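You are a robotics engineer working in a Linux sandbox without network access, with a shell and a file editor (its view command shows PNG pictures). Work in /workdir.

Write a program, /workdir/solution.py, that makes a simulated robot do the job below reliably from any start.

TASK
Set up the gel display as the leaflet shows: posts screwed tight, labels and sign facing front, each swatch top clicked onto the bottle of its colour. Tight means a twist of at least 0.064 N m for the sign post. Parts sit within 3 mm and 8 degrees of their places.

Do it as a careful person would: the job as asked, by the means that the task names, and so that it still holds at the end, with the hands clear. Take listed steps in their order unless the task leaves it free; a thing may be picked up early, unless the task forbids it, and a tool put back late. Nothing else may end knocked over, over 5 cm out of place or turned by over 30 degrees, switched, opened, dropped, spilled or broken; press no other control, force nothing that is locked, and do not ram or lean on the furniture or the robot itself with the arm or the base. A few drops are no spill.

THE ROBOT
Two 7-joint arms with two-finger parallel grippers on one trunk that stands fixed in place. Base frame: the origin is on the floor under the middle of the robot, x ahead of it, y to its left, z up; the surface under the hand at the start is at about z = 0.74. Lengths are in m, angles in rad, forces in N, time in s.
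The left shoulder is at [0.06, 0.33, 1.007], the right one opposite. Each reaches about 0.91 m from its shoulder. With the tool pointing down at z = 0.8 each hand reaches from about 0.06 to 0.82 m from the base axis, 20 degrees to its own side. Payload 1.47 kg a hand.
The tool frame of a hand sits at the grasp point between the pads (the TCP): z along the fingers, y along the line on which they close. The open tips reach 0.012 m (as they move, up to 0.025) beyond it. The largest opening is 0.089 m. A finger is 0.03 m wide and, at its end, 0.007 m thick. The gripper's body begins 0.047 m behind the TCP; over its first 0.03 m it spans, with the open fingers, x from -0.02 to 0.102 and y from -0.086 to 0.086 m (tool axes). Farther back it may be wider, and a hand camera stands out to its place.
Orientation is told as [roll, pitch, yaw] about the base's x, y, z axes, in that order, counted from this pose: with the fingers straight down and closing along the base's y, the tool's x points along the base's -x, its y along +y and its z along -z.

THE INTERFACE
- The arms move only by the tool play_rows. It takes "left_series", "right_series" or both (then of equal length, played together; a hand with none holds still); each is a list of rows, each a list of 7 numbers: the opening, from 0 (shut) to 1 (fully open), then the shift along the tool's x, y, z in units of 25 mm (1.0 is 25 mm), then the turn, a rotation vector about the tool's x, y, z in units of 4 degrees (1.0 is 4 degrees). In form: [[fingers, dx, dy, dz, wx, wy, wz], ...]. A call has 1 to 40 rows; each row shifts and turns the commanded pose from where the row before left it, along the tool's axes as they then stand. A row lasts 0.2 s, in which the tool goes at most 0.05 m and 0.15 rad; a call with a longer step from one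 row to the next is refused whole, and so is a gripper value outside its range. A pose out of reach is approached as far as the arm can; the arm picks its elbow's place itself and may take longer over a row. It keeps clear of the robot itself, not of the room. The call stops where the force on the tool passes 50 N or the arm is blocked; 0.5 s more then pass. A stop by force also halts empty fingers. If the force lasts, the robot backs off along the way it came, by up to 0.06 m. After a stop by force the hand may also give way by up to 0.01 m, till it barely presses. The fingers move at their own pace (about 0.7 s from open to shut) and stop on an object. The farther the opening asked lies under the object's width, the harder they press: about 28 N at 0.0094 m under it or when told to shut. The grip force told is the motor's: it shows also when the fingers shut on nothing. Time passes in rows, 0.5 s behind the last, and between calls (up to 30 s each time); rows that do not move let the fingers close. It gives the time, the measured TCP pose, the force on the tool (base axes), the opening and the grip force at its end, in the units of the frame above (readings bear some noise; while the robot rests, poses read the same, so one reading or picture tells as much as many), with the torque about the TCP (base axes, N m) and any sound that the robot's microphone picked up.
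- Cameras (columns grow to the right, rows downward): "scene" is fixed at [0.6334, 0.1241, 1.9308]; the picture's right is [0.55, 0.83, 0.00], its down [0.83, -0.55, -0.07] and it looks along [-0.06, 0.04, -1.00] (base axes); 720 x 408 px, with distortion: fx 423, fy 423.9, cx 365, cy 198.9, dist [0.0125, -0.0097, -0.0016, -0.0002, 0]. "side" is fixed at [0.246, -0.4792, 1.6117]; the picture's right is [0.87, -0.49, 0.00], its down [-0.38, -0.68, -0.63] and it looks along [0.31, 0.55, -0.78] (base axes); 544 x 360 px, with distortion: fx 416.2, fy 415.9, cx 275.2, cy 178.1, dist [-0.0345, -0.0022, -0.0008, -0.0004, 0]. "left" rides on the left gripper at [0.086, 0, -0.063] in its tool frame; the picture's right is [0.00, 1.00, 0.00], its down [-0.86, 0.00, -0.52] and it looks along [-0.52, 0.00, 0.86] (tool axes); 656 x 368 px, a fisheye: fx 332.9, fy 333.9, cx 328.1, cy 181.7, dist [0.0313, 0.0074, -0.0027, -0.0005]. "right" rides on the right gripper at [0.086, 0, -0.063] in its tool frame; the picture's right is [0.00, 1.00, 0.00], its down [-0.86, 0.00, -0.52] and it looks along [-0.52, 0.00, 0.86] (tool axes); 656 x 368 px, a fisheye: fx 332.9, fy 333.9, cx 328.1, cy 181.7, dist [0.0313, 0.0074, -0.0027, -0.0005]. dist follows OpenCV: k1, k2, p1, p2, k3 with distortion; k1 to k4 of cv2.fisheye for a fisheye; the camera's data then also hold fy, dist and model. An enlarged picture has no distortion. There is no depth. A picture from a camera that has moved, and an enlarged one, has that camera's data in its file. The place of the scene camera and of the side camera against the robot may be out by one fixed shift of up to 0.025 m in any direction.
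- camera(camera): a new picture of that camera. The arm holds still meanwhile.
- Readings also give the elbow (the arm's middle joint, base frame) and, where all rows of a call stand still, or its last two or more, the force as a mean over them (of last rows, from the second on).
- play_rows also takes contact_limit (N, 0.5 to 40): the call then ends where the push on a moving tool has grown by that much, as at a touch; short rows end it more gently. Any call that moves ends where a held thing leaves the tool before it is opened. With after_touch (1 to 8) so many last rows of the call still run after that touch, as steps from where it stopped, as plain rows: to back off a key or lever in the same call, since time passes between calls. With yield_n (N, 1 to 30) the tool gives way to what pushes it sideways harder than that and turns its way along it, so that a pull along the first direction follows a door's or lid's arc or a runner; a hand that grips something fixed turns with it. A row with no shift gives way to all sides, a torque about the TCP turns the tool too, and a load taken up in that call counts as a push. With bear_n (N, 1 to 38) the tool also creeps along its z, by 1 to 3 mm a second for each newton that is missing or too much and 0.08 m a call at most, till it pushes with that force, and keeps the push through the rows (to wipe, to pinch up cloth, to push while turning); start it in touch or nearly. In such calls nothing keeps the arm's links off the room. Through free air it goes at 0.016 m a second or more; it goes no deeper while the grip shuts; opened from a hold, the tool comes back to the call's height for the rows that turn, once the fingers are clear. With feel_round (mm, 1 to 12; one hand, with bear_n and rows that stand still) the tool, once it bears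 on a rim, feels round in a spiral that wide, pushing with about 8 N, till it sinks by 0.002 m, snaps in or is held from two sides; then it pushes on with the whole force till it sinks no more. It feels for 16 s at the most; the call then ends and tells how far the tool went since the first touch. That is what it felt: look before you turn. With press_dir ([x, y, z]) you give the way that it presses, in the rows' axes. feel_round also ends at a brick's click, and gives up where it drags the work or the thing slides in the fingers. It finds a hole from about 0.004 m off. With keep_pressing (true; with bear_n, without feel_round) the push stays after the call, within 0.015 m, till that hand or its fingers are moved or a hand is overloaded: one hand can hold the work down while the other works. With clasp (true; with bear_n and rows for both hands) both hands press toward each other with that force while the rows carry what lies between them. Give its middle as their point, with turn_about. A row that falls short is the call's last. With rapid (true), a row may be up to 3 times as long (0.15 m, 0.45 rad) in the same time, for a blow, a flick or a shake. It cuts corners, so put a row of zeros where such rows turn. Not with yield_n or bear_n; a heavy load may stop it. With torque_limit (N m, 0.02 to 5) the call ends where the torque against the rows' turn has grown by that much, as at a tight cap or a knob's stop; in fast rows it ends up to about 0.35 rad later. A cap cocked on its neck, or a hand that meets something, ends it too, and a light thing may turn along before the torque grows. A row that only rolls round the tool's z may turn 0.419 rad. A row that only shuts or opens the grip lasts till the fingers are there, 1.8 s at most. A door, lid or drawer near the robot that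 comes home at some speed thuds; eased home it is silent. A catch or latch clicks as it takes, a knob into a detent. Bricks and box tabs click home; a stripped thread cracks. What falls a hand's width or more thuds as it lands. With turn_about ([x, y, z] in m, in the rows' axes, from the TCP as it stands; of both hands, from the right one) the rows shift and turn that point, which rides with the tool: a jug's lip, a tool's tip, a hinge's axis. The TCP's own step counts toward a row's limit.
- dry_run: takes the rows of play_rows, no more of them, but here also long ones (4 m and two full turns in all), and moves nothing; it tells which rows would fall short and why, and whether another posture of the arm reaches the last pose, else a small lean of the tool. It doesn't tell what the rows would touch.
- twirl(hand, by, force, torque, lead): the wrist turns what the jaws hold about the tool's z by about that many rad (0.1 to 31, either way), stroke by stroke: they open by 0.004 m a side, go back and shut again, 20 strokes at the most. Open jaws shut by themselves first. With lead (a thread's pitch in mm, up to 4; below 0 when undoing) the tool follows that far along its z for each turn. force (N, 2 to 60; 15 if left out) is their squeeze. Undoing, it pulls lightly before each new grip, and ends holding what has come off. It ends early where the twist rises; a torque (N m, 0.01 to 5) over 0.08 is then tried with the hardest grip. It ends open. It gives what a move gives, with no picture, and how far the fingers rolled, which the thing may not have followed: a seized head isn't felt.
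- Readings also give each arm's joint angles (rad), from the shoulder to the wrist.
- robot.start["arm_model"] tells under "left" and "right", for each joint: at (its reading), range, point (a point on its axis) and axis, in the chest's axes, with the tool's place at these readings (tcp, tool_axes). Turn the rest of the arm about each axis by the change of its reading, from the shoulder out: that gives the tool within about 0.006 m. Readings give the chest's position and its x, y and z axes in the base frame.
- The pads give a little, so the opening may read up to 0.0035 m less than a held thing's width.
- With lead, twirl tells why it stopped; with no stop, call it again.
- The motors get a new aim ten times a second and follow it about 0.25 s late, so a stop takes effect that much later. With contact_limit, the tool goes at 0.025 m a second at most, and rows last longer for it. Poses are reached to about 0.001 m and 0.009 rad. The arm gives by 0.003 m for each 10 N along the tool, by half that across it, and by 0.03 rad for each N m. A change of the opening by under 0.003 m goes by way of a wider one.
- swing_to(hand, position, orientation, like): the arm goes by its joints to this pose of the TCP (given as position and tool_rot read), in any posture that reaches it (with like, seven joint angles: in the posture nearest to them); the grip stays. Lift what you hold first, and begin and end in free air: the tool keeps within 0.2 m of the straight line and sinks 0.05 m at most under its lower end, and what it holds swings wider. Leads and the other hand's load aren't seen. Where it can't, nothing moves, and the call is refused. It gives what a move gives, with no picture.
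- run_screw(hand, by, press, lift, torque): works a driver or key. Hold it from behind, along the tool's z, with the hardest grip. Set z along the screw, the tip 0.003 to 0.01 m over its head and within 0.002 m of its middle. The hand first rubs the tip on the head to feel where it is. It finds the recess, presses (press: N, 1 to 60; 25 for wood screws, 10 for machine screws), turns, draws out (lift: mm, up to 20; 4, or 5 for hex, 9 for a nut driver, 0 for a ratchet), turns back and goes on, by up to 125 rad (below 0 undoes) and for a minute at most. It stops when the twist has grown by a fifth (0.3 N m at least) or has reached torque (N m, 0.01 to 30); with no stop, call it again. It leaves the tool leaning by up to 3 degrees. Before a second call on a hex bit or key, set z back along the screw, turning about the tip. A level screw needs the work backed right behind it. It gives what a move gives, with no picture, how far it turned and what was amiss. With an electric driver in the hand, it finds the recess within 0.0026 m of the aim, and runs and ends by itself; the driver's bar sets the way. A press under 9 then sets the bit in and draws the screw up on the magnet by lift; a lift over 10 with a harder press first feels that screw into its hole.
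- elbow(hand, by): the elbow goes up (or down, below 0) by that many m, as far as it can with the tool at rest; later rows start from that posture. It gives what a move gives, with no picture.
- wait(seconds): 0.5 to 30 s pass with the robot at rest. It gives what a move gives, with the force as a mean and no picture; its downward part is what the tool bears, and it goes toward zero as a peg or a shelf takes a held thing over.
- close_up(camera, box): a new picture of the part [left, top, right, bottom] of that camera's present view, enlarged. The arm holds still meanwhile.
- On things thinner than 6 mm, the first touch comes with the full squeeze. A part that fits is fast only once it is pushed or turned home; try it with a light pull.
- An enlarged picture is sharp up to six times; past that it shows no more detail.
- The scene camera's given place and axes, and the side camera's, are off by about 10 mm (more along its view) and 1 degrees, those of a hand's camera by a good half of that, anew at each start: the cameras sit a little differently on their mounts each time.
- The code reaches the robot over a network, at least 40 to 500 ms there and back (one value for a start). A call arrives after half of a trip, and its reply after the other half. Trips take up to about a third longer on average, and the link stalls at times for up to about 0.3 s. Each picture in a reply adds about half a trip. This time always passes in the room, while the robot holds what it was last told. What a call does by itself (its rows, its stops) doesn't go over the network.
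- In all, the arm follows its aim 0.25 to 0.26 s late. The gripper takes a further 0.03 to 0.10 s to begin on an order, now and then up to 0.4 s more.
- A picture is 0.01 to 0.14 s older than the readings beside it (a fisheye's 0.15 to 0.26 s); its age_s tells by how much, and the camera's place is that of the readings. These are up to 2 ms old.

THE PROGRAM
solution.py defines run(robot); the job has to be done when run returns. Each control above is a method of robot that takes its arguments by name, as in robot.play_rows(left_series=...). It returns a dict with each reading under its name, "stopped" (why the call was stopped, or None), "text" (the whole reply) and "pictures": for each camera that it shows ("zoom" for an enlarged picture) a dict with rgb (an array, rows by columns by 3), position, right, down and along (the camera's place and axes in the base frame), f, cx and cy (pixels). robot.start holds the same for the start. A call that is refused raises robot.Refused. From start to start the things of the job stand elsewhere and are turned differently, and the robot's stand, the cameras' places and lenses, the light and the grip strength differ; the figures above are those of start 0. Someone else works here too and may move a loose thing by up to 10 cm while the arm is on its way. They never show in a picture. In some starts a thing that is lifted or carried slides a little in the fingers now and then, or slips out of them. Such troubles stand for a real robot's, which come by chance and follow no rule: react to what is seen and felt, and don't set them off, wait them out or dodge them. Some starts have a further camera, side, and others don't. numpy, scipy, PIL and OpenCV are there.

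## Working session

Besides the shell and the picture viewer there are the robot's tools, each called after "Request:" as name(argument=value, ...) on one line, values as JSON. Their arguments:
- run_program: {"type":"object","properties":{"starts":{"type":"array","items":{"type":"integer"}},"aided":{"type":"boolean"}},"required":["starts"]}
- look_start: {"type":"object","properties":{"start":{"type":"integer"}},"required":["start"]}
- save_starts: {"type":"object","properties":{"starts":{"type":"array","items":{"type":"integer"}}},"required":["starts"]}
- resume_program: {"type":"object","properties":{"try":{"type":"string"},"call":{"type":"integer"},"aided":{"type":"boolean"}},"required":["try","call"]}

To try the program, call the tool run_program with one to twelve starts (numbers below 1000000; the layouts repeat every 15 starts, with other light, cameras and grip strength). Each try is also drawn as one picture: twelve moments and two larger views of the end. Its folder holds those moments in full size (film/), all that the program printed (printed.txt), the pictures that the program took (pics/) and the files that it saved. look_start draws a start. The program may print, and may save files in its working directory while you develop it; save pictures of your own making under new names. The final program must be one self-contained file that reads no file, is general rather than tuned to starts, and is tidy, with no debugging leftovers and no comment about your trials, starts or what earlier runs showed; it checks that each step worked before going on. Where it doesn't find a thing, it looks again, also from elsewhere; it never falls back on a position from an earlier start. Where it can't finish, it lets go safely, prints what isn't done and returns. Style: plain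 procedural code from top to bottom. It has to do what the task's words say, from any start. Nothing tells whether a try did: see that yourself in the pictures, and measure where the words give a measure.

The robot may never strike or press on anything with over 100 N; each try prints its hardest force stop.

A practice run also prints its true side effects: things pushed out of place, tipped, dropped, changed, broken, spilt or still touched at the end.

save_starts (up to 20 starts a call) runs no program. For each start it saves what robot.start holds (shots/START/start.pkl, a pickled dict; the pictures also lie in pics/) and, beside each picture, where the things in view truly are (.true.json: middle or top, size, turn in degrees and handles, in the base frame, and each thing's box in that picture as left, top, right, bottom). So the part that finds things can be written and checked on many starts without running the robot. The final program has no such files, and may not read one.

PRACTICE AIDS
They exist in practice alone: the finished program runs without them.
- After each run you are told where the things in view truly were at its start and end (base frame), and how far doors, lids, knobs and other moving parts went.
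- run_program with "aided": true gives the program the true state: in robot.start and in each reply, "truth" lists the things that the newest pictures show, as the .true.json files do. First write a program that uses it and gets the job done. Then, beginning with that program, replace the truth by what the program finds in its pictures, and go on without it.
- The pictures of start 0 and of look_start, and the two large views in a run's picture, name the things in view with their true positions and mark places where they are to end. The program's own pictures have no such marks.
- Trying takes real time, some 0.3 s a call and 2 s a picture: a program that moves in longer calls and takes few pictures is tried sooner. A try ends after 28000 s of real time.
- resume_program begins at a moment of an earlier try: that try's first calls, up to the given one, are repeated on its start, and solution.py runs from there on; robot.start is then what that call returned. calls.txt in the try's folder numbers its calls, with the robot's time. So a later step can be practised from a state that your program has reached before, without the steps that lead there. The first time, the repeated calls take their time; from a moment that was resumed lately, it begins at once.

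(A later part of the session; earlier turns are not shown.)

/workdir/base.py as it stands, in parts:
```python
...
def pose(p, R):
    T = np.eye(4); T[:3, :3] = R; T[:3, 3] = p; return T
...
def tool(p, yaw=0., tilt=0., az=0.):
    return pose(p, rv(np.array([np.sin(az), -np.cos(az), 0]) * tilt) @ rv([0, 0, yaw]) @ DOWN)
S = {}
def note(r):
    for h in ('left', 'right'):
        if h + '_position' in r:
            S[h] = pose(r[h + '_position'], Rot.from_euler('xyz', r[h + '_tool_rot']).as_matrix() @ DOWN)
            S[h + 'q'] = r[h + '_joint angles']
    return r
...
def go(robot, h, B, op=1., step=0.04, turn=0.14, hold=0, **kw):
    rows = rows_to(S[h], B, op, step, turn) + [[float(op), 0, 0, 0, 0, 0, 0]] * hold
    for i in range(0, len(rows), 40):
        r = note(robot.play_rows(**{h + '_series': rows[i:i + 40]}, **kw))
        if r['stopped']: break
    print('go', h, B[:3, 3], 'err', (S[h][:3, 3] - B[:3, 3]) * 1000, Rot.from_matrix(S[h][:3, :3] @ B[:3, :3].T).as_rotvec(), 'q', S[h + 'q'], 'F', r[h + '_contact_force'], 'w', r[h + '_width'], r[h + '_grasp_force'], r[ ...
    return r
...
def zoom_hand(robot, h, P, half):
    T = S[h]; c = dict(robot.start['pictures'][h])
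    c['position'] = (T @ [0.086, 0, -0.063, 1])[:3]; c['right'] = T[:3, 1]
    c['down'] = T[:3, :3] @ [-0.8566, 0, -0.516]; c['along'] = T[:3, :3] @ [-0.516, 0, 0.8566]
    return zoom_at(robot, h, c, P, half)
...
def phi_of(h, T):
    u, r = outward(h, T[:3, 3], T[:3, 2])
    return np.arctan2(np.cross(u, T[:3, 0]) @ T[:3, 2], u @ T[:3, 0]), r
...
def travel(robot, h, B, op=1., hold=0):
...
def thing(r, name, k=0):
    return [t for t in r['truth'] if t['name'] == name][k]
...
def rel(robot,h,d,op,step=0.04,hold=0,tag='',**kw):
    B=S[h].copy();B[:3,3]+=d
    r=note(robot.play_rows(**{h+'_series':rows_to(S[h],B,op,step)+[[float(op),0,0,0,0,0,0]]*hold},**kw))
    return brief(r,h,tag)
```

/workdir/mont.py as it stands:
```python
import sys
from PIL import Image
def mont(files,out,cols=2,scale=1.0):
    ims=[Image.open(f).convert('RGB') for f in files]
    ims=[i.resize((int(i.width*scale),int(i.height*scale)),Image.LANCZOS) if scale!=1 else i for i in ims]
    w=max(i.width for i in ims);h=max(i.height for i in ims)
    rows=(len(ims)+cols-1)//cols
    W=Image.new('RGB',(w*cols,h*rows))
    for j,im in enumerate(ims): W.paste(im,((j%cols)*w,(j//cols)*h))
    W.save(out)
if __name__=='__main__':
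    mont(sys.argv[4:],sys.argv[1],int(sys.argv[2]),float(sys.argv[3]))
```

Request:
run_program(starts=[13], aided=true)

```text
start 13: the program ran to its end; ended at 166 s after 36 calls; force stops 0; side effects: gel sign is still touched; picture: runs/011_start13/film.png
truly, at the start (base frame, m): display plinth middle [0.491, 0.022, 0.757], turned -172.0 degrees; display sign middle [0.795, -0.212, 0.777], turned -91.0 degrees; display riser middle [0.905, 0.254, 0.761], turned -1.0 degrees; red gel bottle middle [0.747, 0.378, 0.776], turned -72.0 degrees; orange gel bottle middle [0.528, 0.246, 0.776], turned -92.0 degrees; yellow gel bottle middle [0.705, 0.085, 0.776], turned 97.0 degrees; green gel bottle middle [0.548, 0.451, 0.776], turned 26.0 degrees; teal gel bottle middle [0.686, 0.186, 0.776], turned -65.0 degrees; blue gel bottle middle [0.697, 0.253, 0.776], turned -67.0 degrees; purple gel bottle middle [0.589, 0.312, 0.776], turned -95.0 degrees; pink gel bottle middle [0.581, 0.382, 0.776], turned -74.0 degrees; sign post middle [0.74, -0.166, 0.829], turned -91.0 degrees; sign post middle [0.739, -0.256, 0.829], turned -91.0 degrees; red swatch top middle [0.517, -0.264, 0.758], turned 30.0 degrees; orange swatch top middle [0.753, -0.388, 0.758], turned -74.0 degrees; yellow swatch top middle [0.623, -0.113, 0.758], turned -163.0 degrees
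truly, at the end (base frame, m): display plinth middle [0.489, 0.021, 0.757], turned -173.0 degrees; display sign middle [0.718, -0.213, 0.875], turned -91.0 degrees; display riser middle [0.905, 0.254, 0.761], turned -1.0 degrees; red gel bottle middle [0.747, 0.378, 0.776], turned -72.0 degrees; orange gel bottle middle [0.528, 0.246, 0.776], turned -92.0 degrees; yellow gel bottle middle [0.705, 0.085, 0.776], turned 97.0 degrees; green gel bottle middle [0.548, 0.451, 0.776], turned 26.0 degrees; teal gel bottle middle [0.686, 0.186, 0.776], turned -65.0 degrees; blue gel bottle middle [0.697, 0.253, 0.776], turned -67.0 degrees; purple gel bottle middle [0.589, 0.312, 0.776], turned -95.0 degrees; pink gel bottle middle [0.581, 0.382, 0.776], turned -74.0 degrees; sign post middle [0.48, -0.017, 0.769], turned -32.0 degrees; sign post middle [0.606, -0.025, 0.842], turned -92.0 degrees; red swatch top middle [0.517, -0.264, 0.758], turned 30.0 degrees; orange swatch top middle [0.753, -0.388, 0.758], turned -74.0 degrees; yellow swatch top middle [0.623, -0.113, 0.758], turned -163.0 degrees
ce: [-0.94, -0.34, 6.11] | right_ft_torque: [-0.01, 0.04, 0.01] | right_width: 0.0138 | right_grasp_force: 28.0 | the right tool went since the first touch: [0.0028, -0.0025, -0.012] | stopped in row 5 (right hand): it sank and bears again, or is held from two sides; the commanded pose is now the measured one
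twirl [ 0.3959 -0.0569  0.8932] t: 147.2 | right_contact_force: [-0.7, -0.1, 0.0] | right_mean force: [-0.02, -0.13, -0.03] | right_ft_torque: [0.0, 0.01, -0.03] | right_width: 0.0002 | right_grasp_force: 22.7 | fingers rolled: 3.491 | strokes: 2 | stopped: the grip shut on nothing
up [ 0.3953 -0.0569  1.0133] t: 148.7 | right_contact_force: [-0.3, 0.1, 0.5] | right_ft_torque: [-0.01, -0.02, -0.01] | right_width: 0.036 | right_grasp_force: 0.1
travel right [ 0.775 -0.212  0.905] phi,r [-1.3831  0.6209] err [ 0.7 -0.1 -0.7] [0.001  0.0015 0.002 ] q [0.124, 0.873, 0.089, 0.981, -0.11, 1.121, -1.339] None t 152.8
go right [ 0.795 -0.212  0.805] err [ 0.4  0.1 -0.7] [0.001  0.0015 0.002 ] q [0.126, 1.079, 0.086, 0.901, -0.122, 0.995, -1.339] F [-0.4, -0.9, 0.0] w 0.0438 0.1 None t 155.0
grip [ 0.7948 -0.2118  0.8049] t: 156.9 | right_contact_force: [-1.9, 1.5, 1.2] | right_mean force: [-1.61, 0.37, 0.91] | right_ft_torque: [0.0, 0.09, 0.0] | right_width: 0.0139 | right_grasp_force: 28.0
lift [ 0.7946 -0.2132  0.8084] t: 158.6 | right_contact_force: [0.1, -0.2, -1.7] | right_mean force: [-0.44, 0.31, -0.95] | right_ft_torque: [0.02, 0.04, 0.01] | right_width: 0.0139 | right_grasp_force: 27.7
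lift [ 0.7947 -0.2129  0.8124] t: 160.2 | right_contact_force: [-0.6, -0.1, -1.2] | right_mean force: [-0.62, 0.42, -1.19] | right_ft_torque: [-0.02, 0.02, 0.05] | right_width: 0.0139 | right_grasp_force: 27.7
lift [ 0.7942 -0.2132  0.8162] t: 161.9 | right_contact_force: [-0.8, 1.4, -1.4] | right_mean force: [0.0, 0.14, -1.18] | right_ft_torque: [-0.06, 0.05, -0.06] | right_width: 0.0139 | right_grasp_force: 28.1
lift [ 0.7949 -0.213   0.8201] t: 163.6 | right_contact_force: [-0.4, 0.0, -1.2] | right_mean force: [-0.24, 0.03, -1.02] | right_ft_torque: [-0.03, 0.03, -0.01] | right_width: 0.0139 | right_grasp_force: 28.4
lift [ 0.7139 -0.2125  0.9022] t: 165.2 | right_contact_force: [0.5, 0.4, -1.2] | right_mean force: [-0.55, -0.3, -0.76] | right_ft_torque: [-0.04, -0.03, 0.01] | right_width: 0.0139 | right_grasp_force: 28.2
{'name': 'display sign', 'centre': [0.718, -0.213, 0.875], 'size': [0.256, 0.014, 0.055], 'yaw': -91.0, 'tilt': 10, 'foot_top_z': [0.847, 0.903]}
```

```bash
cd /workdir; R=$(ls -d runs/* | tail -1); sed -e 's/right_//g;s/left_//g;s/ft_torque[^|]*|//' $R/printed.txt | grep -E "^(down|feel|twirl)" | cut -c1-300; python3 mont.py pics/m.png 2 1.2 $R/pics/0[1-9]*_right.png $R/pics/*zoom.png; tail -8 $R/calls.txt
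```

```text
down [ 0.6073 -0.0246  0.9089] t: 22.4 | contact_force: [0.1, -1.0, 0.4] |  width: 0.0138 | grasp_force: 27.9 | stopped in row 9 (right hand): the force on the tool changed by as much as was asked; the commanded pose now lies on the row's line, as far along as the tool got
feel [ 0.6059 -0.0252  0.8991] t: 31.6 | contact_force: [-0.5, 0.3, 1.3] | mean force: [-0.22, -0.28, 6.66] |  width: 0.0138 | grasp_force: 28.0 | the right tool went since the first touch: [-0.0017, -0.0003, -0.0097] | stopped in row 5 (right hand): it sank and bears again, or is held from two side
twirl [ 0.606  -0.0253  0.895 ] t: 98.8 | contact_force: [-0.1, -0.3, 0.5] | mean force: [-0.14, -0.02, -0.25] |  width: 0.0214 | grasp_force: 0.2 | fingers rolled: 18.605 | strokes: 8 | stopped: the twist at the wrist rose to the torque asked for
down [ 0.3936 -0.0553  0.9074] t: 121.0 | contact_force: [0.0, 0.9, 0.6] |  width: 0.0138 | grasp_force: 28.2 | stopped in row 9 (right hand): the force on the tool changed by as much as was asked; the commanded pose now lies on the row's line, as far along as the tool got
feel [ 0.3971 -0.0573  0.8955] t: 127.7 | contact_force: [0.3, 0.1, 1.3] | mean force: [-0.94, -0.34, 6.11] |  width: 0.0138 | grasp_force: 28.0 | the right tool went since the first touch: [0.0028, -0.0025, -0.012] | stopped in row 5 (right hand): it sank and bears again, or is held from two sides;
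twirl [ 0.3959 -0.0569  0.8932] t: 147.2 | contact_force: [-0.7, -0.1, 0.0] | mean force: [-0.02, -0.13, -0.03] |  width: 0.0002 | grasp_force: 22.7 | fingers rolled: 3.491 | strokes: 2 | stopped: the grip shut on nothing
29 158.6 s play_rows
30 160.2 s play_rows
31 161.9 s play_rows
32 163.6 s play_rows
33 165.2 s play_rows
34 165.4 s camera
35 165.6 s close_up
36 165.8 s camera
```

View /workdir/pics/m.png

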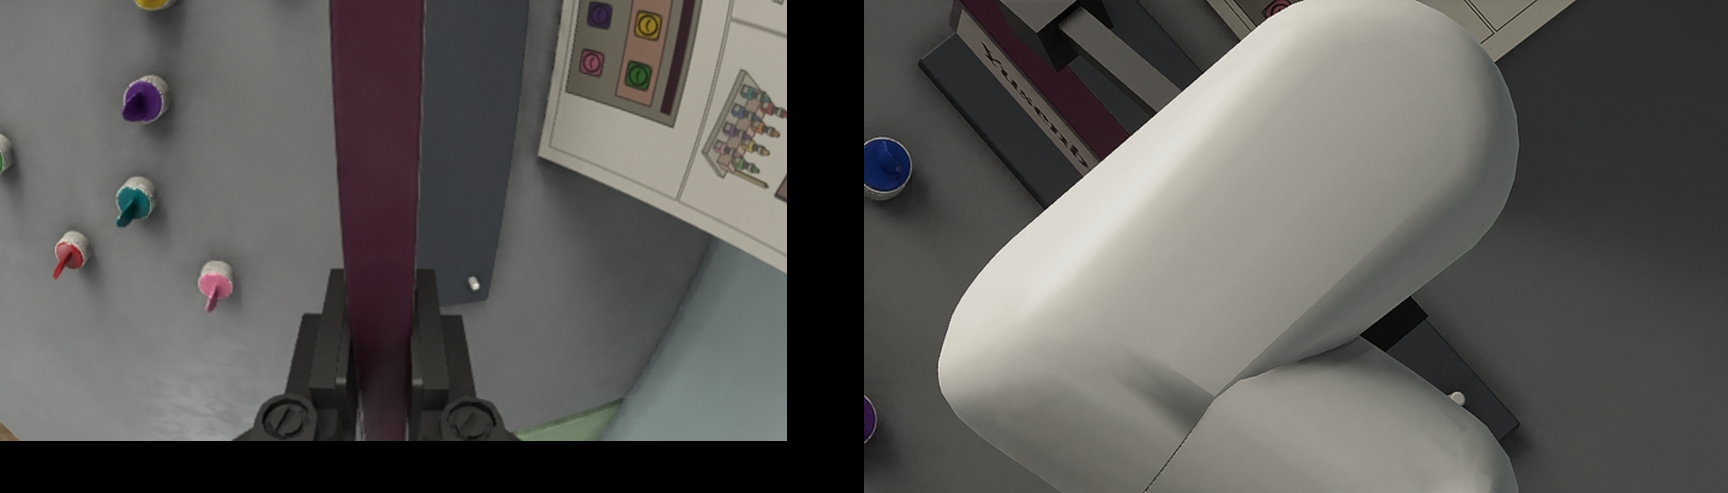

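```bash
cd /workdir
sed -n 19,27p runs/011_start13/calls.txt
cat > e9.py <<'E'
def run(robot):
    note(robot.start)
    s=np.array([0.795,-0.212,0.805])
    t=np.radians(33)
    G=tool(s,-np.pi/2+np.radians(-1),t,0)
    G[:3,3]=np.array([0.795,-0.212,0.790])-0.012*G[:3,2]
    A=G.copy();A[:3,3]+=[-0.03,0,0.1]
    travel(robot,'right',A,0.55,hold=2)
    go(robot,'right',G,0.55,0.02,hold=2)
    for w in (0.036,0.031,0.027,0.023,0.019,0.015,0):
        rel(robot,'right',[0,0,0],w/0.0885,hold=2,tag='grip')
        t_=[x for x in robot.camera(camera='right')['truth'] if 'display sign'==x['name']]; print(t_)
    for i in range(4): rel(robot,'right',[0,0,0.004],0,0.002,hold=2,tag='lift')
    rel(robot,'right',[-0.03,0,0.08],0,hold=2,tag='lift')
    print(thing(robot.camera(camera='right'),'display sign'))
    # riser, radial: yaw -1 at (0.905,0.254); tilt about the closing axis
    G=tool([0.905,0.254,0.78],np.pi,np.radians(42),np.radians(-1))
    G=tool([0.905,0.254,0.78],np.pi+np.radians(-1),np.radians(42),np.radians(-1))
    print(phi_of('left',G))
    robot.camera(camera='scene')
E
cat base.py e9.py > solution.py
```

```text
19 113.7 s play_rows
20 116.6 s play_rows
21 118.7 s play_rows
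22 121.0 s play_rows
23 127.7 s play_rows
24 147.2 s twirl
25 148.7 s play_rows
26 152.8 s play_rows
27 155.0 s play_rows
```

Request:
resume_program(try="runs/011_start13", call=25, aided=true)

```text
start 13: the program ran to its end; ended at 165 s after 23 calls; force stops 0; side effects: gel sign is still touched; picture: runs/012_start13/film.png
truly, at the start (base frame, m): display plinth middle [0.491, 0.022, 0.757], turned -172.0 degrees; display sign middle [0.795, -0.212, 0.777], turned -91.0 degrees; display riser middle [0.905, 0.254, 0.761], turned -1.0 degrees; red gel bottle middle [0.747, 0.378, 0.776], turned -72.0 degrees; orange gel bottle middle [0.528, 0.246, 0.776], turned -92.0 degrees; yellow gel bottle middle [0.705, 0.085, 0.776], turned 97.0 degrees; green gel bottle middle [0.548, 0.451, 0.776], turned 26.0 degrees; teal gel bottle middle [0.686, 0.186, 0.776], turned -65.0 degrees; blue gel bottle middle [0.697, 0.253, 0.776], turned -67.0 degrees; purple gel bottle middle [0.589, 0.312, 0.776], turned -95.0 degrees; pink gel bottle middle [0.581, 0.382, 0.776], turned -74.0 degrees; sign post middle [0.74, -0.166, 0.829], turned -91.0 degrees; sign post middle [0.739, -0.256, 0.829], turned -91.0 degrees; red swatch top middle [0.517, -0.264, 0.758], turned 30.0 degrees; orange swatch top middle [0.753, -0.388, 0.758], turned -74.0 degrees; yellow swatch top middle [0.623, -0.113, 0.758], turned -163.0 degrees
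truly, at the end (base frame, m): display plinth middle [0.489, 0.021, 0.757], turned -172.0 degrees; display sign middle [0.774, -0.213, 0.872], turned -91.0 degrees; display riser middle [0.905, 0.254, 0.761], turned -1.0 degrees; red gel bottle middle [0.747, 0.378, 0.776], turned -72.0 degrees; orange gel bottle middle [0.528, 0.246, 0.776], turned -92.0 degrees; yellow gel bottle middle [0.705, 0.085, 0.776], turned 97.0 degrees; green gel bottle middle [0.548, 0.451, 0.776], turned 26.0 degrees; teal gel bottle middle [0.686, 0.186, 0.776], turned -65.0 degrees; blue gel bottle middle [0.697, 0.253, 0.776], turned -67.0 degrees; purple gel bottle middle [0.589, 0.312, 0.776], turned -95.0 degrees; pink gel bottle middle [0.581, 0.382, 0.776], turned -74.0 degrees; sign post middle [0.756, -0.167, 0.83], turned -64.0 degrees; sign post middle [0.606, -0.025, 0.842], turned -88.0 degrees; red swatch top middle [0.517, -0.264, 0.758], turned 30.0 degrees; orange swatch top middle [0.753, -0.388, 0.758], turned -74.0 degrees; yellow swatch top middle [0.623, -0.113, 0.758], turned -163.0 degrees
ight_width: 0.0281 | right_grasp_force: 13.5
[{'name': 'display sign', 'centre': [0.795, -0.212, 0.778], 'size': [0.256, 0.014, 0.055], 'yaw': -91.0, 'tilt': 1, 'foot_top_z': [0.75, 0.805]}]
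grip [ 0.7874 -0.2114  0.802 ] t: 151.7 | right_contact_force: [-4.4, -0.4, 4.0] | right_mean force: [-4.5, -0.12, 4.18] | right_ft_torque: [0.02, 0.24, 0.05] | right_width: 0.0245 | right_grasp_force: 12.9
[{'name': 'display sign', 'centre': [0.797, -0.212, 0.778], 'size': [0.256, 0.014, 0.055], 'yaw': -91.0, 'tilt': 8, 'foot_top_z': [0.75, 0.806]}]
grip [ 0.7879 -0.2113  0.803 ] t: 153.9 | right_contact_force: [-5.4, 0.3, 6.4] | right_mean force: [-5.08, -0.54, 5.74] | right_ft_torque: [-0.22, 0.25, 0.01] | right_width: 0.022 | right_grasp_force: 16.6
[{'name': 'display sign', 'centre': [0.798, -0.212, 0.778], 'size': [0.256, 0.014, 0.055], 'yaw': -91.0, 'tilt': 13, 'foot_top_z': [0.75, 0.807]}]
grip [ 0.7876 -0.2113  0.8032] t: 155.4 | right_contact_force: [-5.0, 0.5, 5.8] | right_mean force: [-5.54, -0.05, 6.3] | right_ft_torque: [0.02, 0.25, 0.0] | right_width: 0.0208 | right_grasp_force: 26.5
[{'name': 'display sign', 'centre': [0.798, -0.212, 0.778], 'size': [0.256, 0.014, 0.055], 'yaw': -91.0, 'tilt': 14, 'foot_top_z': [0.75, 0.807]}]
lift [ 0.7883 -0.2113  0.8033] t: 157.3 | right_contact_force: [-5.0, 0.3, 2.2] | right_mean force: [-4.21, 0.08, 2.49] | right_ft_torque: [0.06, 0.31, 0.05] | right_width: 0.0205 | right_grasp_force: 23.2
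lift [ 0.7883 -0.2122  0.8075] t: 159.5 | right_contact_force: [-2.6, -0.4, 0.1] | right_mean force: [-2.33, 0.12, -0.39] | right_ft_torque: [0.02, 0.37, 0.05] | right_width: 0.0166 | right_grasp_force: 26.9
lift [ 0.7896 -0.2125  0.8119] t: 161.1 | right_contact_force: [0.0, -0.1, 0.5] | right_mean force: [-1.1, -0.05, -0.19] | right_ft_torque: [0.24, 0.17, 0.23] | right_width: 0.0141 | right_grasp_force: 20.1
lift [ 0.7895 -0.2117  0.8139] t: 162.8 | right_contact_force: [0.1, 1.0, -2.2] | right_mean force: [-0.63, -0.61, -2.26] | right_ft_torque: [0.4, 0.17, 0.07] | right_width: 0.0141 | right_grasp_force: 19.7
lift [ 0.7588 -0.2121  0.896 ] t: 164.5 | right_contact_force: [1.1, -0.1, -1.6] | right_mean force: [0.65, -0.2, -1.03] | right_ft_torque: [0.03, -0.01, -0.05] | right_width: 0.0141 | right_grasp_force: 19.1
{'name': 'display sign', 'centre': [0.774, -0.213, 0.872], 'size': [0.256, 0.014, 0.055], 'yaw': -91.0, 'tilt': 32, 'foot_top_z': [0.845, 0.899]}
(np.float64(-0.12770157766610113), np.float64(0.6340164351516926))
```

```bash
cd /workdir; cat > pr.sh <<'E'
#!/bin/bash
R=${1:-$(ls -d runs/* | tail -1)}
sed -e 's/right_//g;s/left_//g;s/contact_force[^|]*| mean/mean/;s/; the commanded pose.*//;s/stopped in row/row/' -e "s/'name'.*'centre'//;s/'size': [^]]*\], //" $R/printed.txt
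E
chmod +x pr.sh; ./pr.sh | cut -c1-220
```

```text
travel right [ 0.7585 -0.212   0.9001] phi,r [-1.3333  0.5154] err [-1.7643 -1.1     1.236 ] [ 0.0005  0.0009 -0.0046] q [0.171, 0.552, -0.002, 1.71, -0.291, 0.325, -1.129] None t 141.7
go right [ 0.7885 -0.212   0.8001] err [ 0.0357  0.4    -0.264 ] [ 0.0005  0.0009 -0.0046] q [0.187, 0.834, -0.04, 1.548, -0.316, 0.202, -1.089] F [-0.1, 0.0, 0.6] w 0.0488 0.1 None t 144.0
grip [ 0.7885 -0.2117  0.7998] t: 145.5 | mean force: [-0.14, -0.09, -0.11] | ft_torque: [0.03, 0.0, 0.0] | width: 0.036 | grasp_force: 0.0
[{: [0.795, -0.212, 0.777], 'yaw': -91.0, 'tilt': 0, 'foot_top_z': [0.75, 0.805]}]
grip [ 0.7885 -0.2117  0.7998] t: 147.2 | mean force: [-0.33, -0.19, -0.29] | ft_torque: [0.0, 0.0, -0.03] | width: 0.0306 | grasp_force: 0.2
[{: [0.795, -0.212, 0.778], 'yaw': -91.0, 'tilt': 1, 'foot_top_z': [0.75, 0.805]}]
grip [ 0.7881 -0.2117  0.8003] t: 148.7 | mean force: [-1.16, -0.11, 0.82] | ft_torque: [-0.02, 0.06, 0.04] | width: 0.0292 | grasp_force: 4.8
[{: [0.796, -0.212, 0.778], 'yaw': -91.0, 'tilt': 1, 'foot_top_z': [0.75, 0.805]}]
grip [ 0.7877 -0.2116  0.8006] t: 150.2 | mean force: [-3.71, 0.27, 2.92] | ft_torque: [-0.11, 0.24, 0.02] | width: 0.0281 | grasp_force: 13.5
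[{: [0.795, -0.212, 0.778], 'yaw': -91.0, 'tilt': 1, 'foot_top_z': [0.75, 0.805]}]
grip [ 0.7874 -0.2114  0.802 ] t: 151.7 | mean force: [-4.5, -0.12, 4.18] | ft_torque: [0.02, 0.24, 0.05] | width: 0.0245 | grasp_force: 12.9
[{: [0.797, -0.212, 0.778], 'yaw': -91.0, 'tilt': 8, 'foot_top_z': [0.75, 0.806]}]
grip [ 0.7879 -0.2113  0.803 ] t: 153.9 | mean force: [-5.08, -0.54, 5.74] | ft_torque: [-0.22, 0.25, 0.01] | width: 0.022 | grasp_force: 16.6
[{: [0.798, -0.212, 0.778], 'yaw': -91.0, 'tilt': 13, 'foot_top_z': [0.75, 0.807]}]
grip [ 0.7876 -0.2113  0.8032] t: 155.4 | mean force: [-5.54, -0.05, 6.3] | ft_torque: [0.02, 0.25, 0.0] | width: 0.0208 | grasp_force: 26.5
[{: [0.798, -0.212, 0.778], 'yaw': -91.0, 'tilt': 14, 'foot_top_z': [0.75, 0.807]}]
lift [ 0.7883 -0.2113  0.8033] t: 157.3 | mean force: [-4.21, 0.08, 2.49] | ft_torque: [0.06, 0.31, 0.05] | width: 0.0205 | grasp_force: 23.2
lift [ 0.7883 -0.2122  0.8075] t: 159.5 | mean force: [-2.33, 0.12, -0.39] | ft_torque: [0.02, 0.37, 0.05] | width: 0.0166 | grasp_force: 26.9
lift [ 0.7896 -0.2125  0.8119] t: 161.1 | mean force: [-1.1, -0.05, -0.19] | ft_torque: [0.24, 0.17, 0.23] | width: 0.0141 | grasp_force: 20.1
lift [ 0.7895 -0.2117  0.8139] t: 162.8 | mean force: [-0.63, -0.61, -2.26] | ft_torque: [0.4, 0.17, 0.07] | width: 0.0141 | grasp_force: 19.7
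lift [ 0.7588 -0.2121  0.896 ] t: 164.5 | mean force: [0.65, -0.2, -1.03] | ft_torque: [0.03, -0.01, -0.05] | width: 0.0141 | grasp_force: 19.1
{: [0.774, -0.213, 0.872], 'yaw': -91.0, 'tilt': 32, 'foot_top_z': [0.845, 0.899]}
(np.float64(-0.12770157766610113), np.float64(0.6340164351516926))
```

```bash
cd /workdir; ls runs/012_start13/film runs/011_start13/film; head -40 runs/012_start13/calls.txt | tr '\n' ';'; python3 - <<'E'
from PIL import Image
a=Image.open('runs/012_start13/film.png');b=Image.open('runs/011_start13/film.png')
W=Image.new('RGB',(1280,1200));W.paste(a.crop((0,0,1280,600)),(0,0));W.paste(b.crop((0,0,1280,600)),(0,600));W.save('pics/m.png')
E
```

```text
runs/011_start13/film:
00_0s.png
01_8s.png
02_20s.png
03_32s.png
04_99s.png
05_106s.png
06_119s.png
07_128s.png
08_147s.png
09_157s.png
10_166s.png
11_166s.png

runs/012_start13/film:
00_0s.png
01_8s.png
02_20s.png
03_31s.png
04_98s.png
05_105s.png
06_118s.png
07_134s.png
08_142s.png
09_150s.png
10_165s.png
11_165s.png
1 4.0 s play_rows;2 7.8 s play_rows;3 9.4 s play_rows;4 11.3 s play_rows;5 12.7 s play_rows;6 13.8 s play_rows;7 15.3 s play_rows;8 17.8 s play_rows;9 19.9 s play_rows;10 22.2 s play_rows;11 31.5 s play_rows;12 98.4 s twirl;13 100.0 s play_rows;14 105.0 s play_rows;15 106.2 s play_rows;16 108.3 s play_rows;17 109.7 s play_rows;18 111.0 s play_rows;19 112.6 s play_rows;20 115.4 s play_rows;21 117.5 s play_rows;22 121.3 s play_rows;23 134.0 s play_rows;24 136.1 s twirl;25 137.5 s play_rows;26 141.7 s play_rows;27 144.0 s play_rows;28 145.5 s play_rows;29 145.6 s camera;30 147.2 s play_rows;31 147.3 s camera;32 148.7 s play_rows;33 148.9 s camera;34 150.2 s play_rows;35 150.3 s camera;36 151.7 s play_rows;37 151.8 s camera;38 153.9 s play_rows;39 154.0 s camera;40 155.4 s play_rows;
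```

View /workdir/pics/m.png

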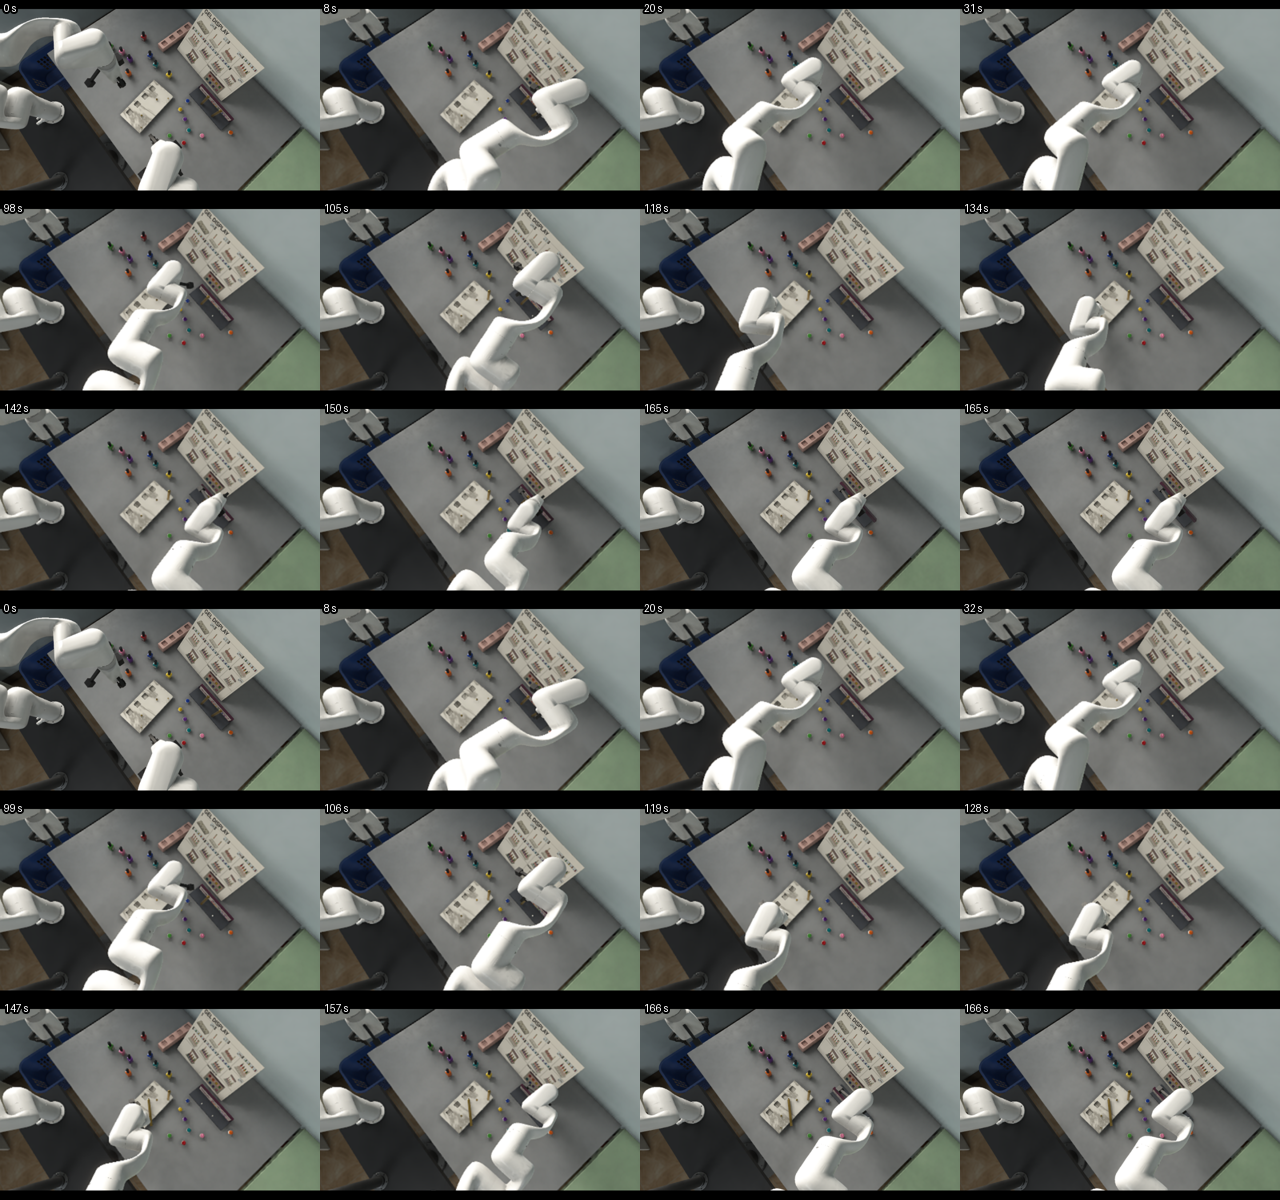

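```bash
cd /workdir
cat > e10.py <<'E'
def run(robot):
    note(robot.start)
    def tr(tag):
        print(tag,[ (t['centre'],t['yaw'],t['tilt'],t['foot_top_z']) for t in robot.camera(camera='left')['truth'] if t['name']=='display riser'])
    travel(robot,'right',tool([0.35,-0.45,1.05],-1.5))
    t=thing(robot.start,'display riser'); c=np.array(t['centre']); az=np.radians(t['yaw']+90)
    az=(az+np.pi/2)%np.pi-np.pi/2
    # pocket wall pinch
    th=np.radians(27)
    G=tool(c,np.pi+az,th,az)
    G[:3,3]=np.array([c[0],c[1],0.7755])-G[:3,:3]@[-0.0145,0,0.0245]-0.004*np.array([np.cos(az),np.sin(az),0])
    print(phi_of('left',G))
    A=G.copy();A[:3,3]+=[-0.03,0,0.1]
    travel(robot,'left',A,0.5,hold=2)
    A=G.copy();A[:3,3]+=[0,0,0.02]
    go(robot,'left',A,0.5,0.02,hold=2)
    zoom_hand(robot,'left',c,120)
    rel(robot,'left',G[:3,3]-S['left'][:3,3],0.5,0.004,contact_limit=4,tag='down')
    rel(robot,'left',[0,0,0],0,hold=2,tag='grip'); tr('')
    zoom_hand(robot,'left',c,120)
    rel(robot,'left',[0,0,0.02],0,0.005,hold=3,tag='lift'); tr('')
    rel(robot,'left',[-0.1,0,0.1],0,0.03,hold=3,tag='lift'); tr('')
    rel(robot,'left',[0.1,0,-0.1],0,0.03,hold=3,tag='back'); tr('')
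    rel(robot,'left',[0,0,-0.03],0,0.004,contact_limit=4,tag='down')
    rel(robot,'left',[0,0,0],0.5,hold=2,tag='open'); tr('')
    rel(robot,'left',[-0.02,0,0.1],0.5,hold=2,tag='up')
    # side pinch
    t=thing(robot.camera(camera='left'),'display riser'); c=np.array(t['centre'])
    G=tool(c,np.pi/2+az,th,az)
    G[:3,3]=np.array([c[0],c[1],0.767])-G[:3,:3]@[0,0,0.021]
    A=G.copy();A[:3,3]+=[-0.03,0,0.1]
    travel(robot,'left',A,0.8,hold=2)
    A=G.copy();A[:3,3]+=[0,0,0.05]
    go(robot,'left',A,0.8,0.02,hold=2)
    rel(robot,'left',G[:3,3]-S['left'][:3,3],0.8,0.004,contact_limit=4,tag='down')
    rel(robot,'left',[0,0,0],0,hold=2,tag='grip'); tr('')
    zoom_hand(robot,'left',c,120)
    rel(robot,'left',[0,0,0.02],0,0.005,hold=3,tag='lift'); tr('')
    rel(robot,'left',[-0.1,0,0.1],0,0.03,hold=3,tag='lift'); tr('')
    zoom_hand(robot,'left',(S['left']@[0,0,0.03,1])[:3],180)
E
cat base.py e10.py > solution.py
```

```text
(no output)
```

Request:
run_program(starts=[9], aided=true)

```text
start 9: the program ran to its end; ended at 46 s after 30 calls; force stops 0; side effects: gel riser is still touched; picture: runs/013_start9/film.png
truly, at the start (base frame, m): display plinth middle [0.556, 0.031, 0.757], turned -5.0 degrees; display sign middle [0.801, -0.329, 0.777], turned -102.0 degrees; display riser middle [0.859, 0.427, 0.761], turned -81.0 degrees; red gel bottle middle [0.712, 0.351, 0.776], turned -77.0 degrees; orange gel bottle middle [0.528, 0.292, 0.776], turned -142.0 degrees; yellow gel bottle middle [0.759, 0.132, 0.776], turned -116.0 degrees; green gel bottle middle [0.512, 0.421, 0.776], turned -122.0 degrees; teal gel bottle middle [0.612, 0.26, 0.776], turned -47.0 degrees; blue gel bottle middle [0.734, 0.294, 0.776],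 turned -109.0 degrees; purple gel bottle middle [0.586, 0.358, 0.776], turned -125.0 degrees; pink gel bottle middle [0.585, 0.42, 0.776], turned -72.0 degrees; sign post middle [0.756, -0.273, 0.829], turned -102.0 degrees; sign post middle [0.737, -0.361, 0.829], turned -102.0 degrees; red swatch top middle [0.571, -0.277, 0.758], turned -66.0 degrees; orange swatch top middle [0.647, -0.368, 0.758], turned 22.0 degrees; yellow swatch top middle [0.723, -0.129, 0.758], turned -102.0 degrees
truly, at the end (base frame, m): display plinth middle [0.556, 0.031, 0.757], turned -5.0 degrees; display sign middle [0.801, -0.329, 0.777], turned -102.0 degrees; display riser middle [0.76, 0.427, 0.877], turned -81.0 degrees; red gel bottle middle [0.712, 0.351, 0.776], turned -77.0 degrees; orange gel bottle middle [0.528, 0.292, 0.776], turned -142.0 degrees; yellow gel bottle middle [0.759, 0.132, 0.776], turned -116.0 degrees; green gel bottle middle [0.512, 0.421, 0.776], turned -122.0 degrees; teal gel bottle middle [0.612, 0.26, 0.776], turned -47.0 degrees; blue gel bottle middle [0.734, 0.294, 0.776], turned -109.0 degrees; purple gel bottle middle [0.586, 0.358, 0.776], turned -125.0 degrees; pink gel bottle middle [0.585, 0.42, 0.776], turned -72.0 degrees; sign post middle [0.756, -0.273, 0.829], turned -102.0 degrees; sign post middle [0.737, -0.361, 0.829], turned -102.0 degrees; red swatch top middle [0.571, -0.277, 0.758], turned -66.0 degrees; orange swatch top middle [0.647, -0.368, 0.758], turned 22.0 degrees; yellow swatch top middle [0.723, -0.129, 0.758], turned -102.0 degrees
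eft_contact_force: [0.4, -1.0, -2.7] | left_mean force: [-0.56, 0.0, -2.71] | left_ft_torque: [-0.01, 0.02, 0.03] | left_width: 0.0307 | left_grasp_force: 28.2
 [([0.759, 0.427, 0.881], -81.0, 0, [0.86, 0.902])]
back [0.8566 0.426  0.8237] t: 24.3 | left_contact_force: [0.4, 0.5, -2.8] | left_mean force: [0.36, -0.29, -2.75] | left_ft_torque: [0.01, 0.05, 0.02] | left_width: 0.0307 | left_grasp_force: 27.6
 [([0.859, 0.426, 0.781], -81.0, 0, [0.76, 0.802])]
down [0.8567 0.4266 0.8038] t: 26.8 | left_contact_force: [0.0, 0.6, -2.0] | left_ft_torque: [-0.03, -0.04, -0.03] | left_width: 0.0307 | left_grasp_force: 27.8 | stopped in row 8 (left hand): the force on the tool changed by as much as was asked; the commanded pose now lies on the row's line, as far along as the tool got
open [0.8558 0.4265 0.8036] t: 28.2 | left_contact_force: [0.5, 0.5, -0.7] | left_mean force: [-0.13, -0.25, -0.57] | left_ft_torque: [0.01, 0.01, -0.02] | left_width: 0.0453 | left_grasp_force: 0.2
 [([0.86, 0.427, 0.761], -81.0, 0, [0.74, 0.782])]
up [0.8367 0.4262 0.9036] t: 30.1 | left_contact_force: [0.7, -0.9, -1.1] | left_mean force: [0.06, -0.07, 0.41] | left_ft_torque: [0.01, 0.0, 0.01] | left_width: 0.0453 | left_grasp_force: 0.0
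travel left [0.8206 0.4255 0.8857] phi,r [1.5315 0.5903] err [ 0.0164  0.1914 -0.5111] [-0.0005  0.0032 -0.0019] q [0.007, 0.829, -0.19, 1.251, 0.194, 0.607, -1.637] None t 34.0
go left [0.8506 0.4255 0.8357] err [ 0.3164  0.8914 -0.2111] [ 0.0035 -0.0032 -0.0019] q [-0.017, 1.035, -0.175, 1.033, 0.188, 0.611, -1.616] F [0.2, 0.4, 0.1] w 0.0711 0.2 None t 35.6
down [0.8504 0.4243 0.7866] t: 38.9 | left_contact_force: [-0.4, 0.7, -0.7] | left_ft_torque: [-0.03, 0.01, 0.01] | left_width: 0.0711 | left_grasp_force: 0.1
grip [0.8508 0.4244 0.7878] t: 40.5 | left_contact_force: [0.1, -0.2, 2.7] | left_mean force: [-0.41, 0.29, 1.88] | left_ft_torque: [-0.04, 0.1, -0.04] | left_width: 0.054 | left_grasp_force: 28.2
 [([0.86, 0.427, 0.761], -81.0, 1, [0.74, 0.783])]
lift [0.8492 0.4247 0.8062] t: 43.2 | left_contact_force: [-0.1, 0.2, -2.1] | left_mean force: [-0.16, 0.2, -2.27] | left_ft_torque: [-0.01, 0.03, 0.02] | left_width: 0.0524 | left_grasp_force: 24.0
 [([0.859, 0.427, 0.778], -81.0, 4, [0.755, 0.8])]
lift [0.7502 0.4239 0.9064] t: 45.7 | left_contact_force: [0.8, 0.6, -3.3] | left_mean force: [-0.46, 0.15, -1.86] | left_ft_torque: [-0.01, 0.02, -0.02] | left_width: 0.0519 | left_grasp_force: 22.6
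 [([0.76, 0.427, 0.877], -81.0, 5, [0.855, 0.9])]
```

```bash
cd /workdir; ./pr.sh | cut -c1-200 | head -16;  R=$(ls -d runs/* | tail -1); python3 mont.py pics/m.png 4 0.7 $R/pics/*zoom.png
```

```text
travel right [ 0.35 -0.45  1.05] phi,r [-2.0339  0.3751] err [ 0.4  0.8 -0.6] [-0.002  -0.0001 -0.001 ] q [0.494, -0.747, -0.62, 2.299, -0.408, 1.496, -1.597] None t 3.2
(np.float64(-0.046849307943292055), np.float64(0.6231285351201249))
travel left [0.8268 0.4267 0.9039] phi,r [-0.0382  0.5988] err [ 0.176   0.1447 -0.2125] [0.0016 0.0015 0.0014] q [0.183, 0.89, -0.497, 1.168, 0.515, 0.717, -0.215] None t 10.8
go left [0.8568 0.4267 0.8239] err [ 0.476  -0.5553  0.2875] [-0.0044 -0.0005 -0.0008] q [0.105, 1.133, -0.436, 0.942, 0.529, 0.677, -0.183] F [-0.3, -0.4, -0.6] w 0.0448 0.0 None t 12.9
down [0.8565 0.4266 0.8038] t: 15.0 | contact_force: [0.5, -0.2, 0.0] | ft_torque: [-0.04, -0.02, -0.02] | width: 0.0448 | grasp_force: 0.1
grip [0.8565 0.4266 0.8037] t: 16.6 | mean force: [-0.06, -0.32, 0.19] | ft_torque: [0.17, 0.12, 0.02] | width: 0.0307 | grasp_force: 27.7
 [([0.859, 0.427, 0.761], -81.0, 0, [0.74, 0.782])]
lift [0.8556 0.4266 0.8241] t: 19.4 | mean force: [0.1, 0.06, -2.47] | ft_torque: [-0.02, 0.02, 0.0] | width: 0.0307 | grasp_force: 28.2
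 [([0.859, 0.427, 0.781], -81.0, 0, [0.76, 0.802])]
lift [0.7558 0.4268 0.9237] t: 21.9 | mean force: [-0.56, 0.0, -2.71] | ft_torque: [-0.01, 0.02, 0.03] | width: 0.0307 | grasp_force: 28.2
 [([0.759, 0.427, 0.881], -81.0, 0, [0.86, 0.902])]
back [0.8566 0.426  0.8237] t: 24.3 | mean force: [0.36, -0.29, -2.75] | ft_torque: [0.01, 0.05, 0.02] | width: 0.0307 | grasp_force: 27.6
 [([0.859, 0.426, 0.781], -81.0, 0, [0.76, 0.802])]
down [0.8567 0.4266 0.8038] t: 26.8 | contact_force: [0.0, 0.6, -2.0] | ft_torque: [-0.03, -0.04, -0.03] | width: 0.0307 | grasp_force: 27.8 | row 8 (left hand): the force on the tool changed by as mu
open [0.8558 0.4265 0.8036] t: 28.2 | mean force: [-0.13, -0.25, -0.57] | ft_torque: [0.01, 0.01, -0.02] | width: 0.0453 | grasp_force: 0.2
 [([0.86, 0.427, 0.761], -81.0, 0, [0.74, 0.782])]
```

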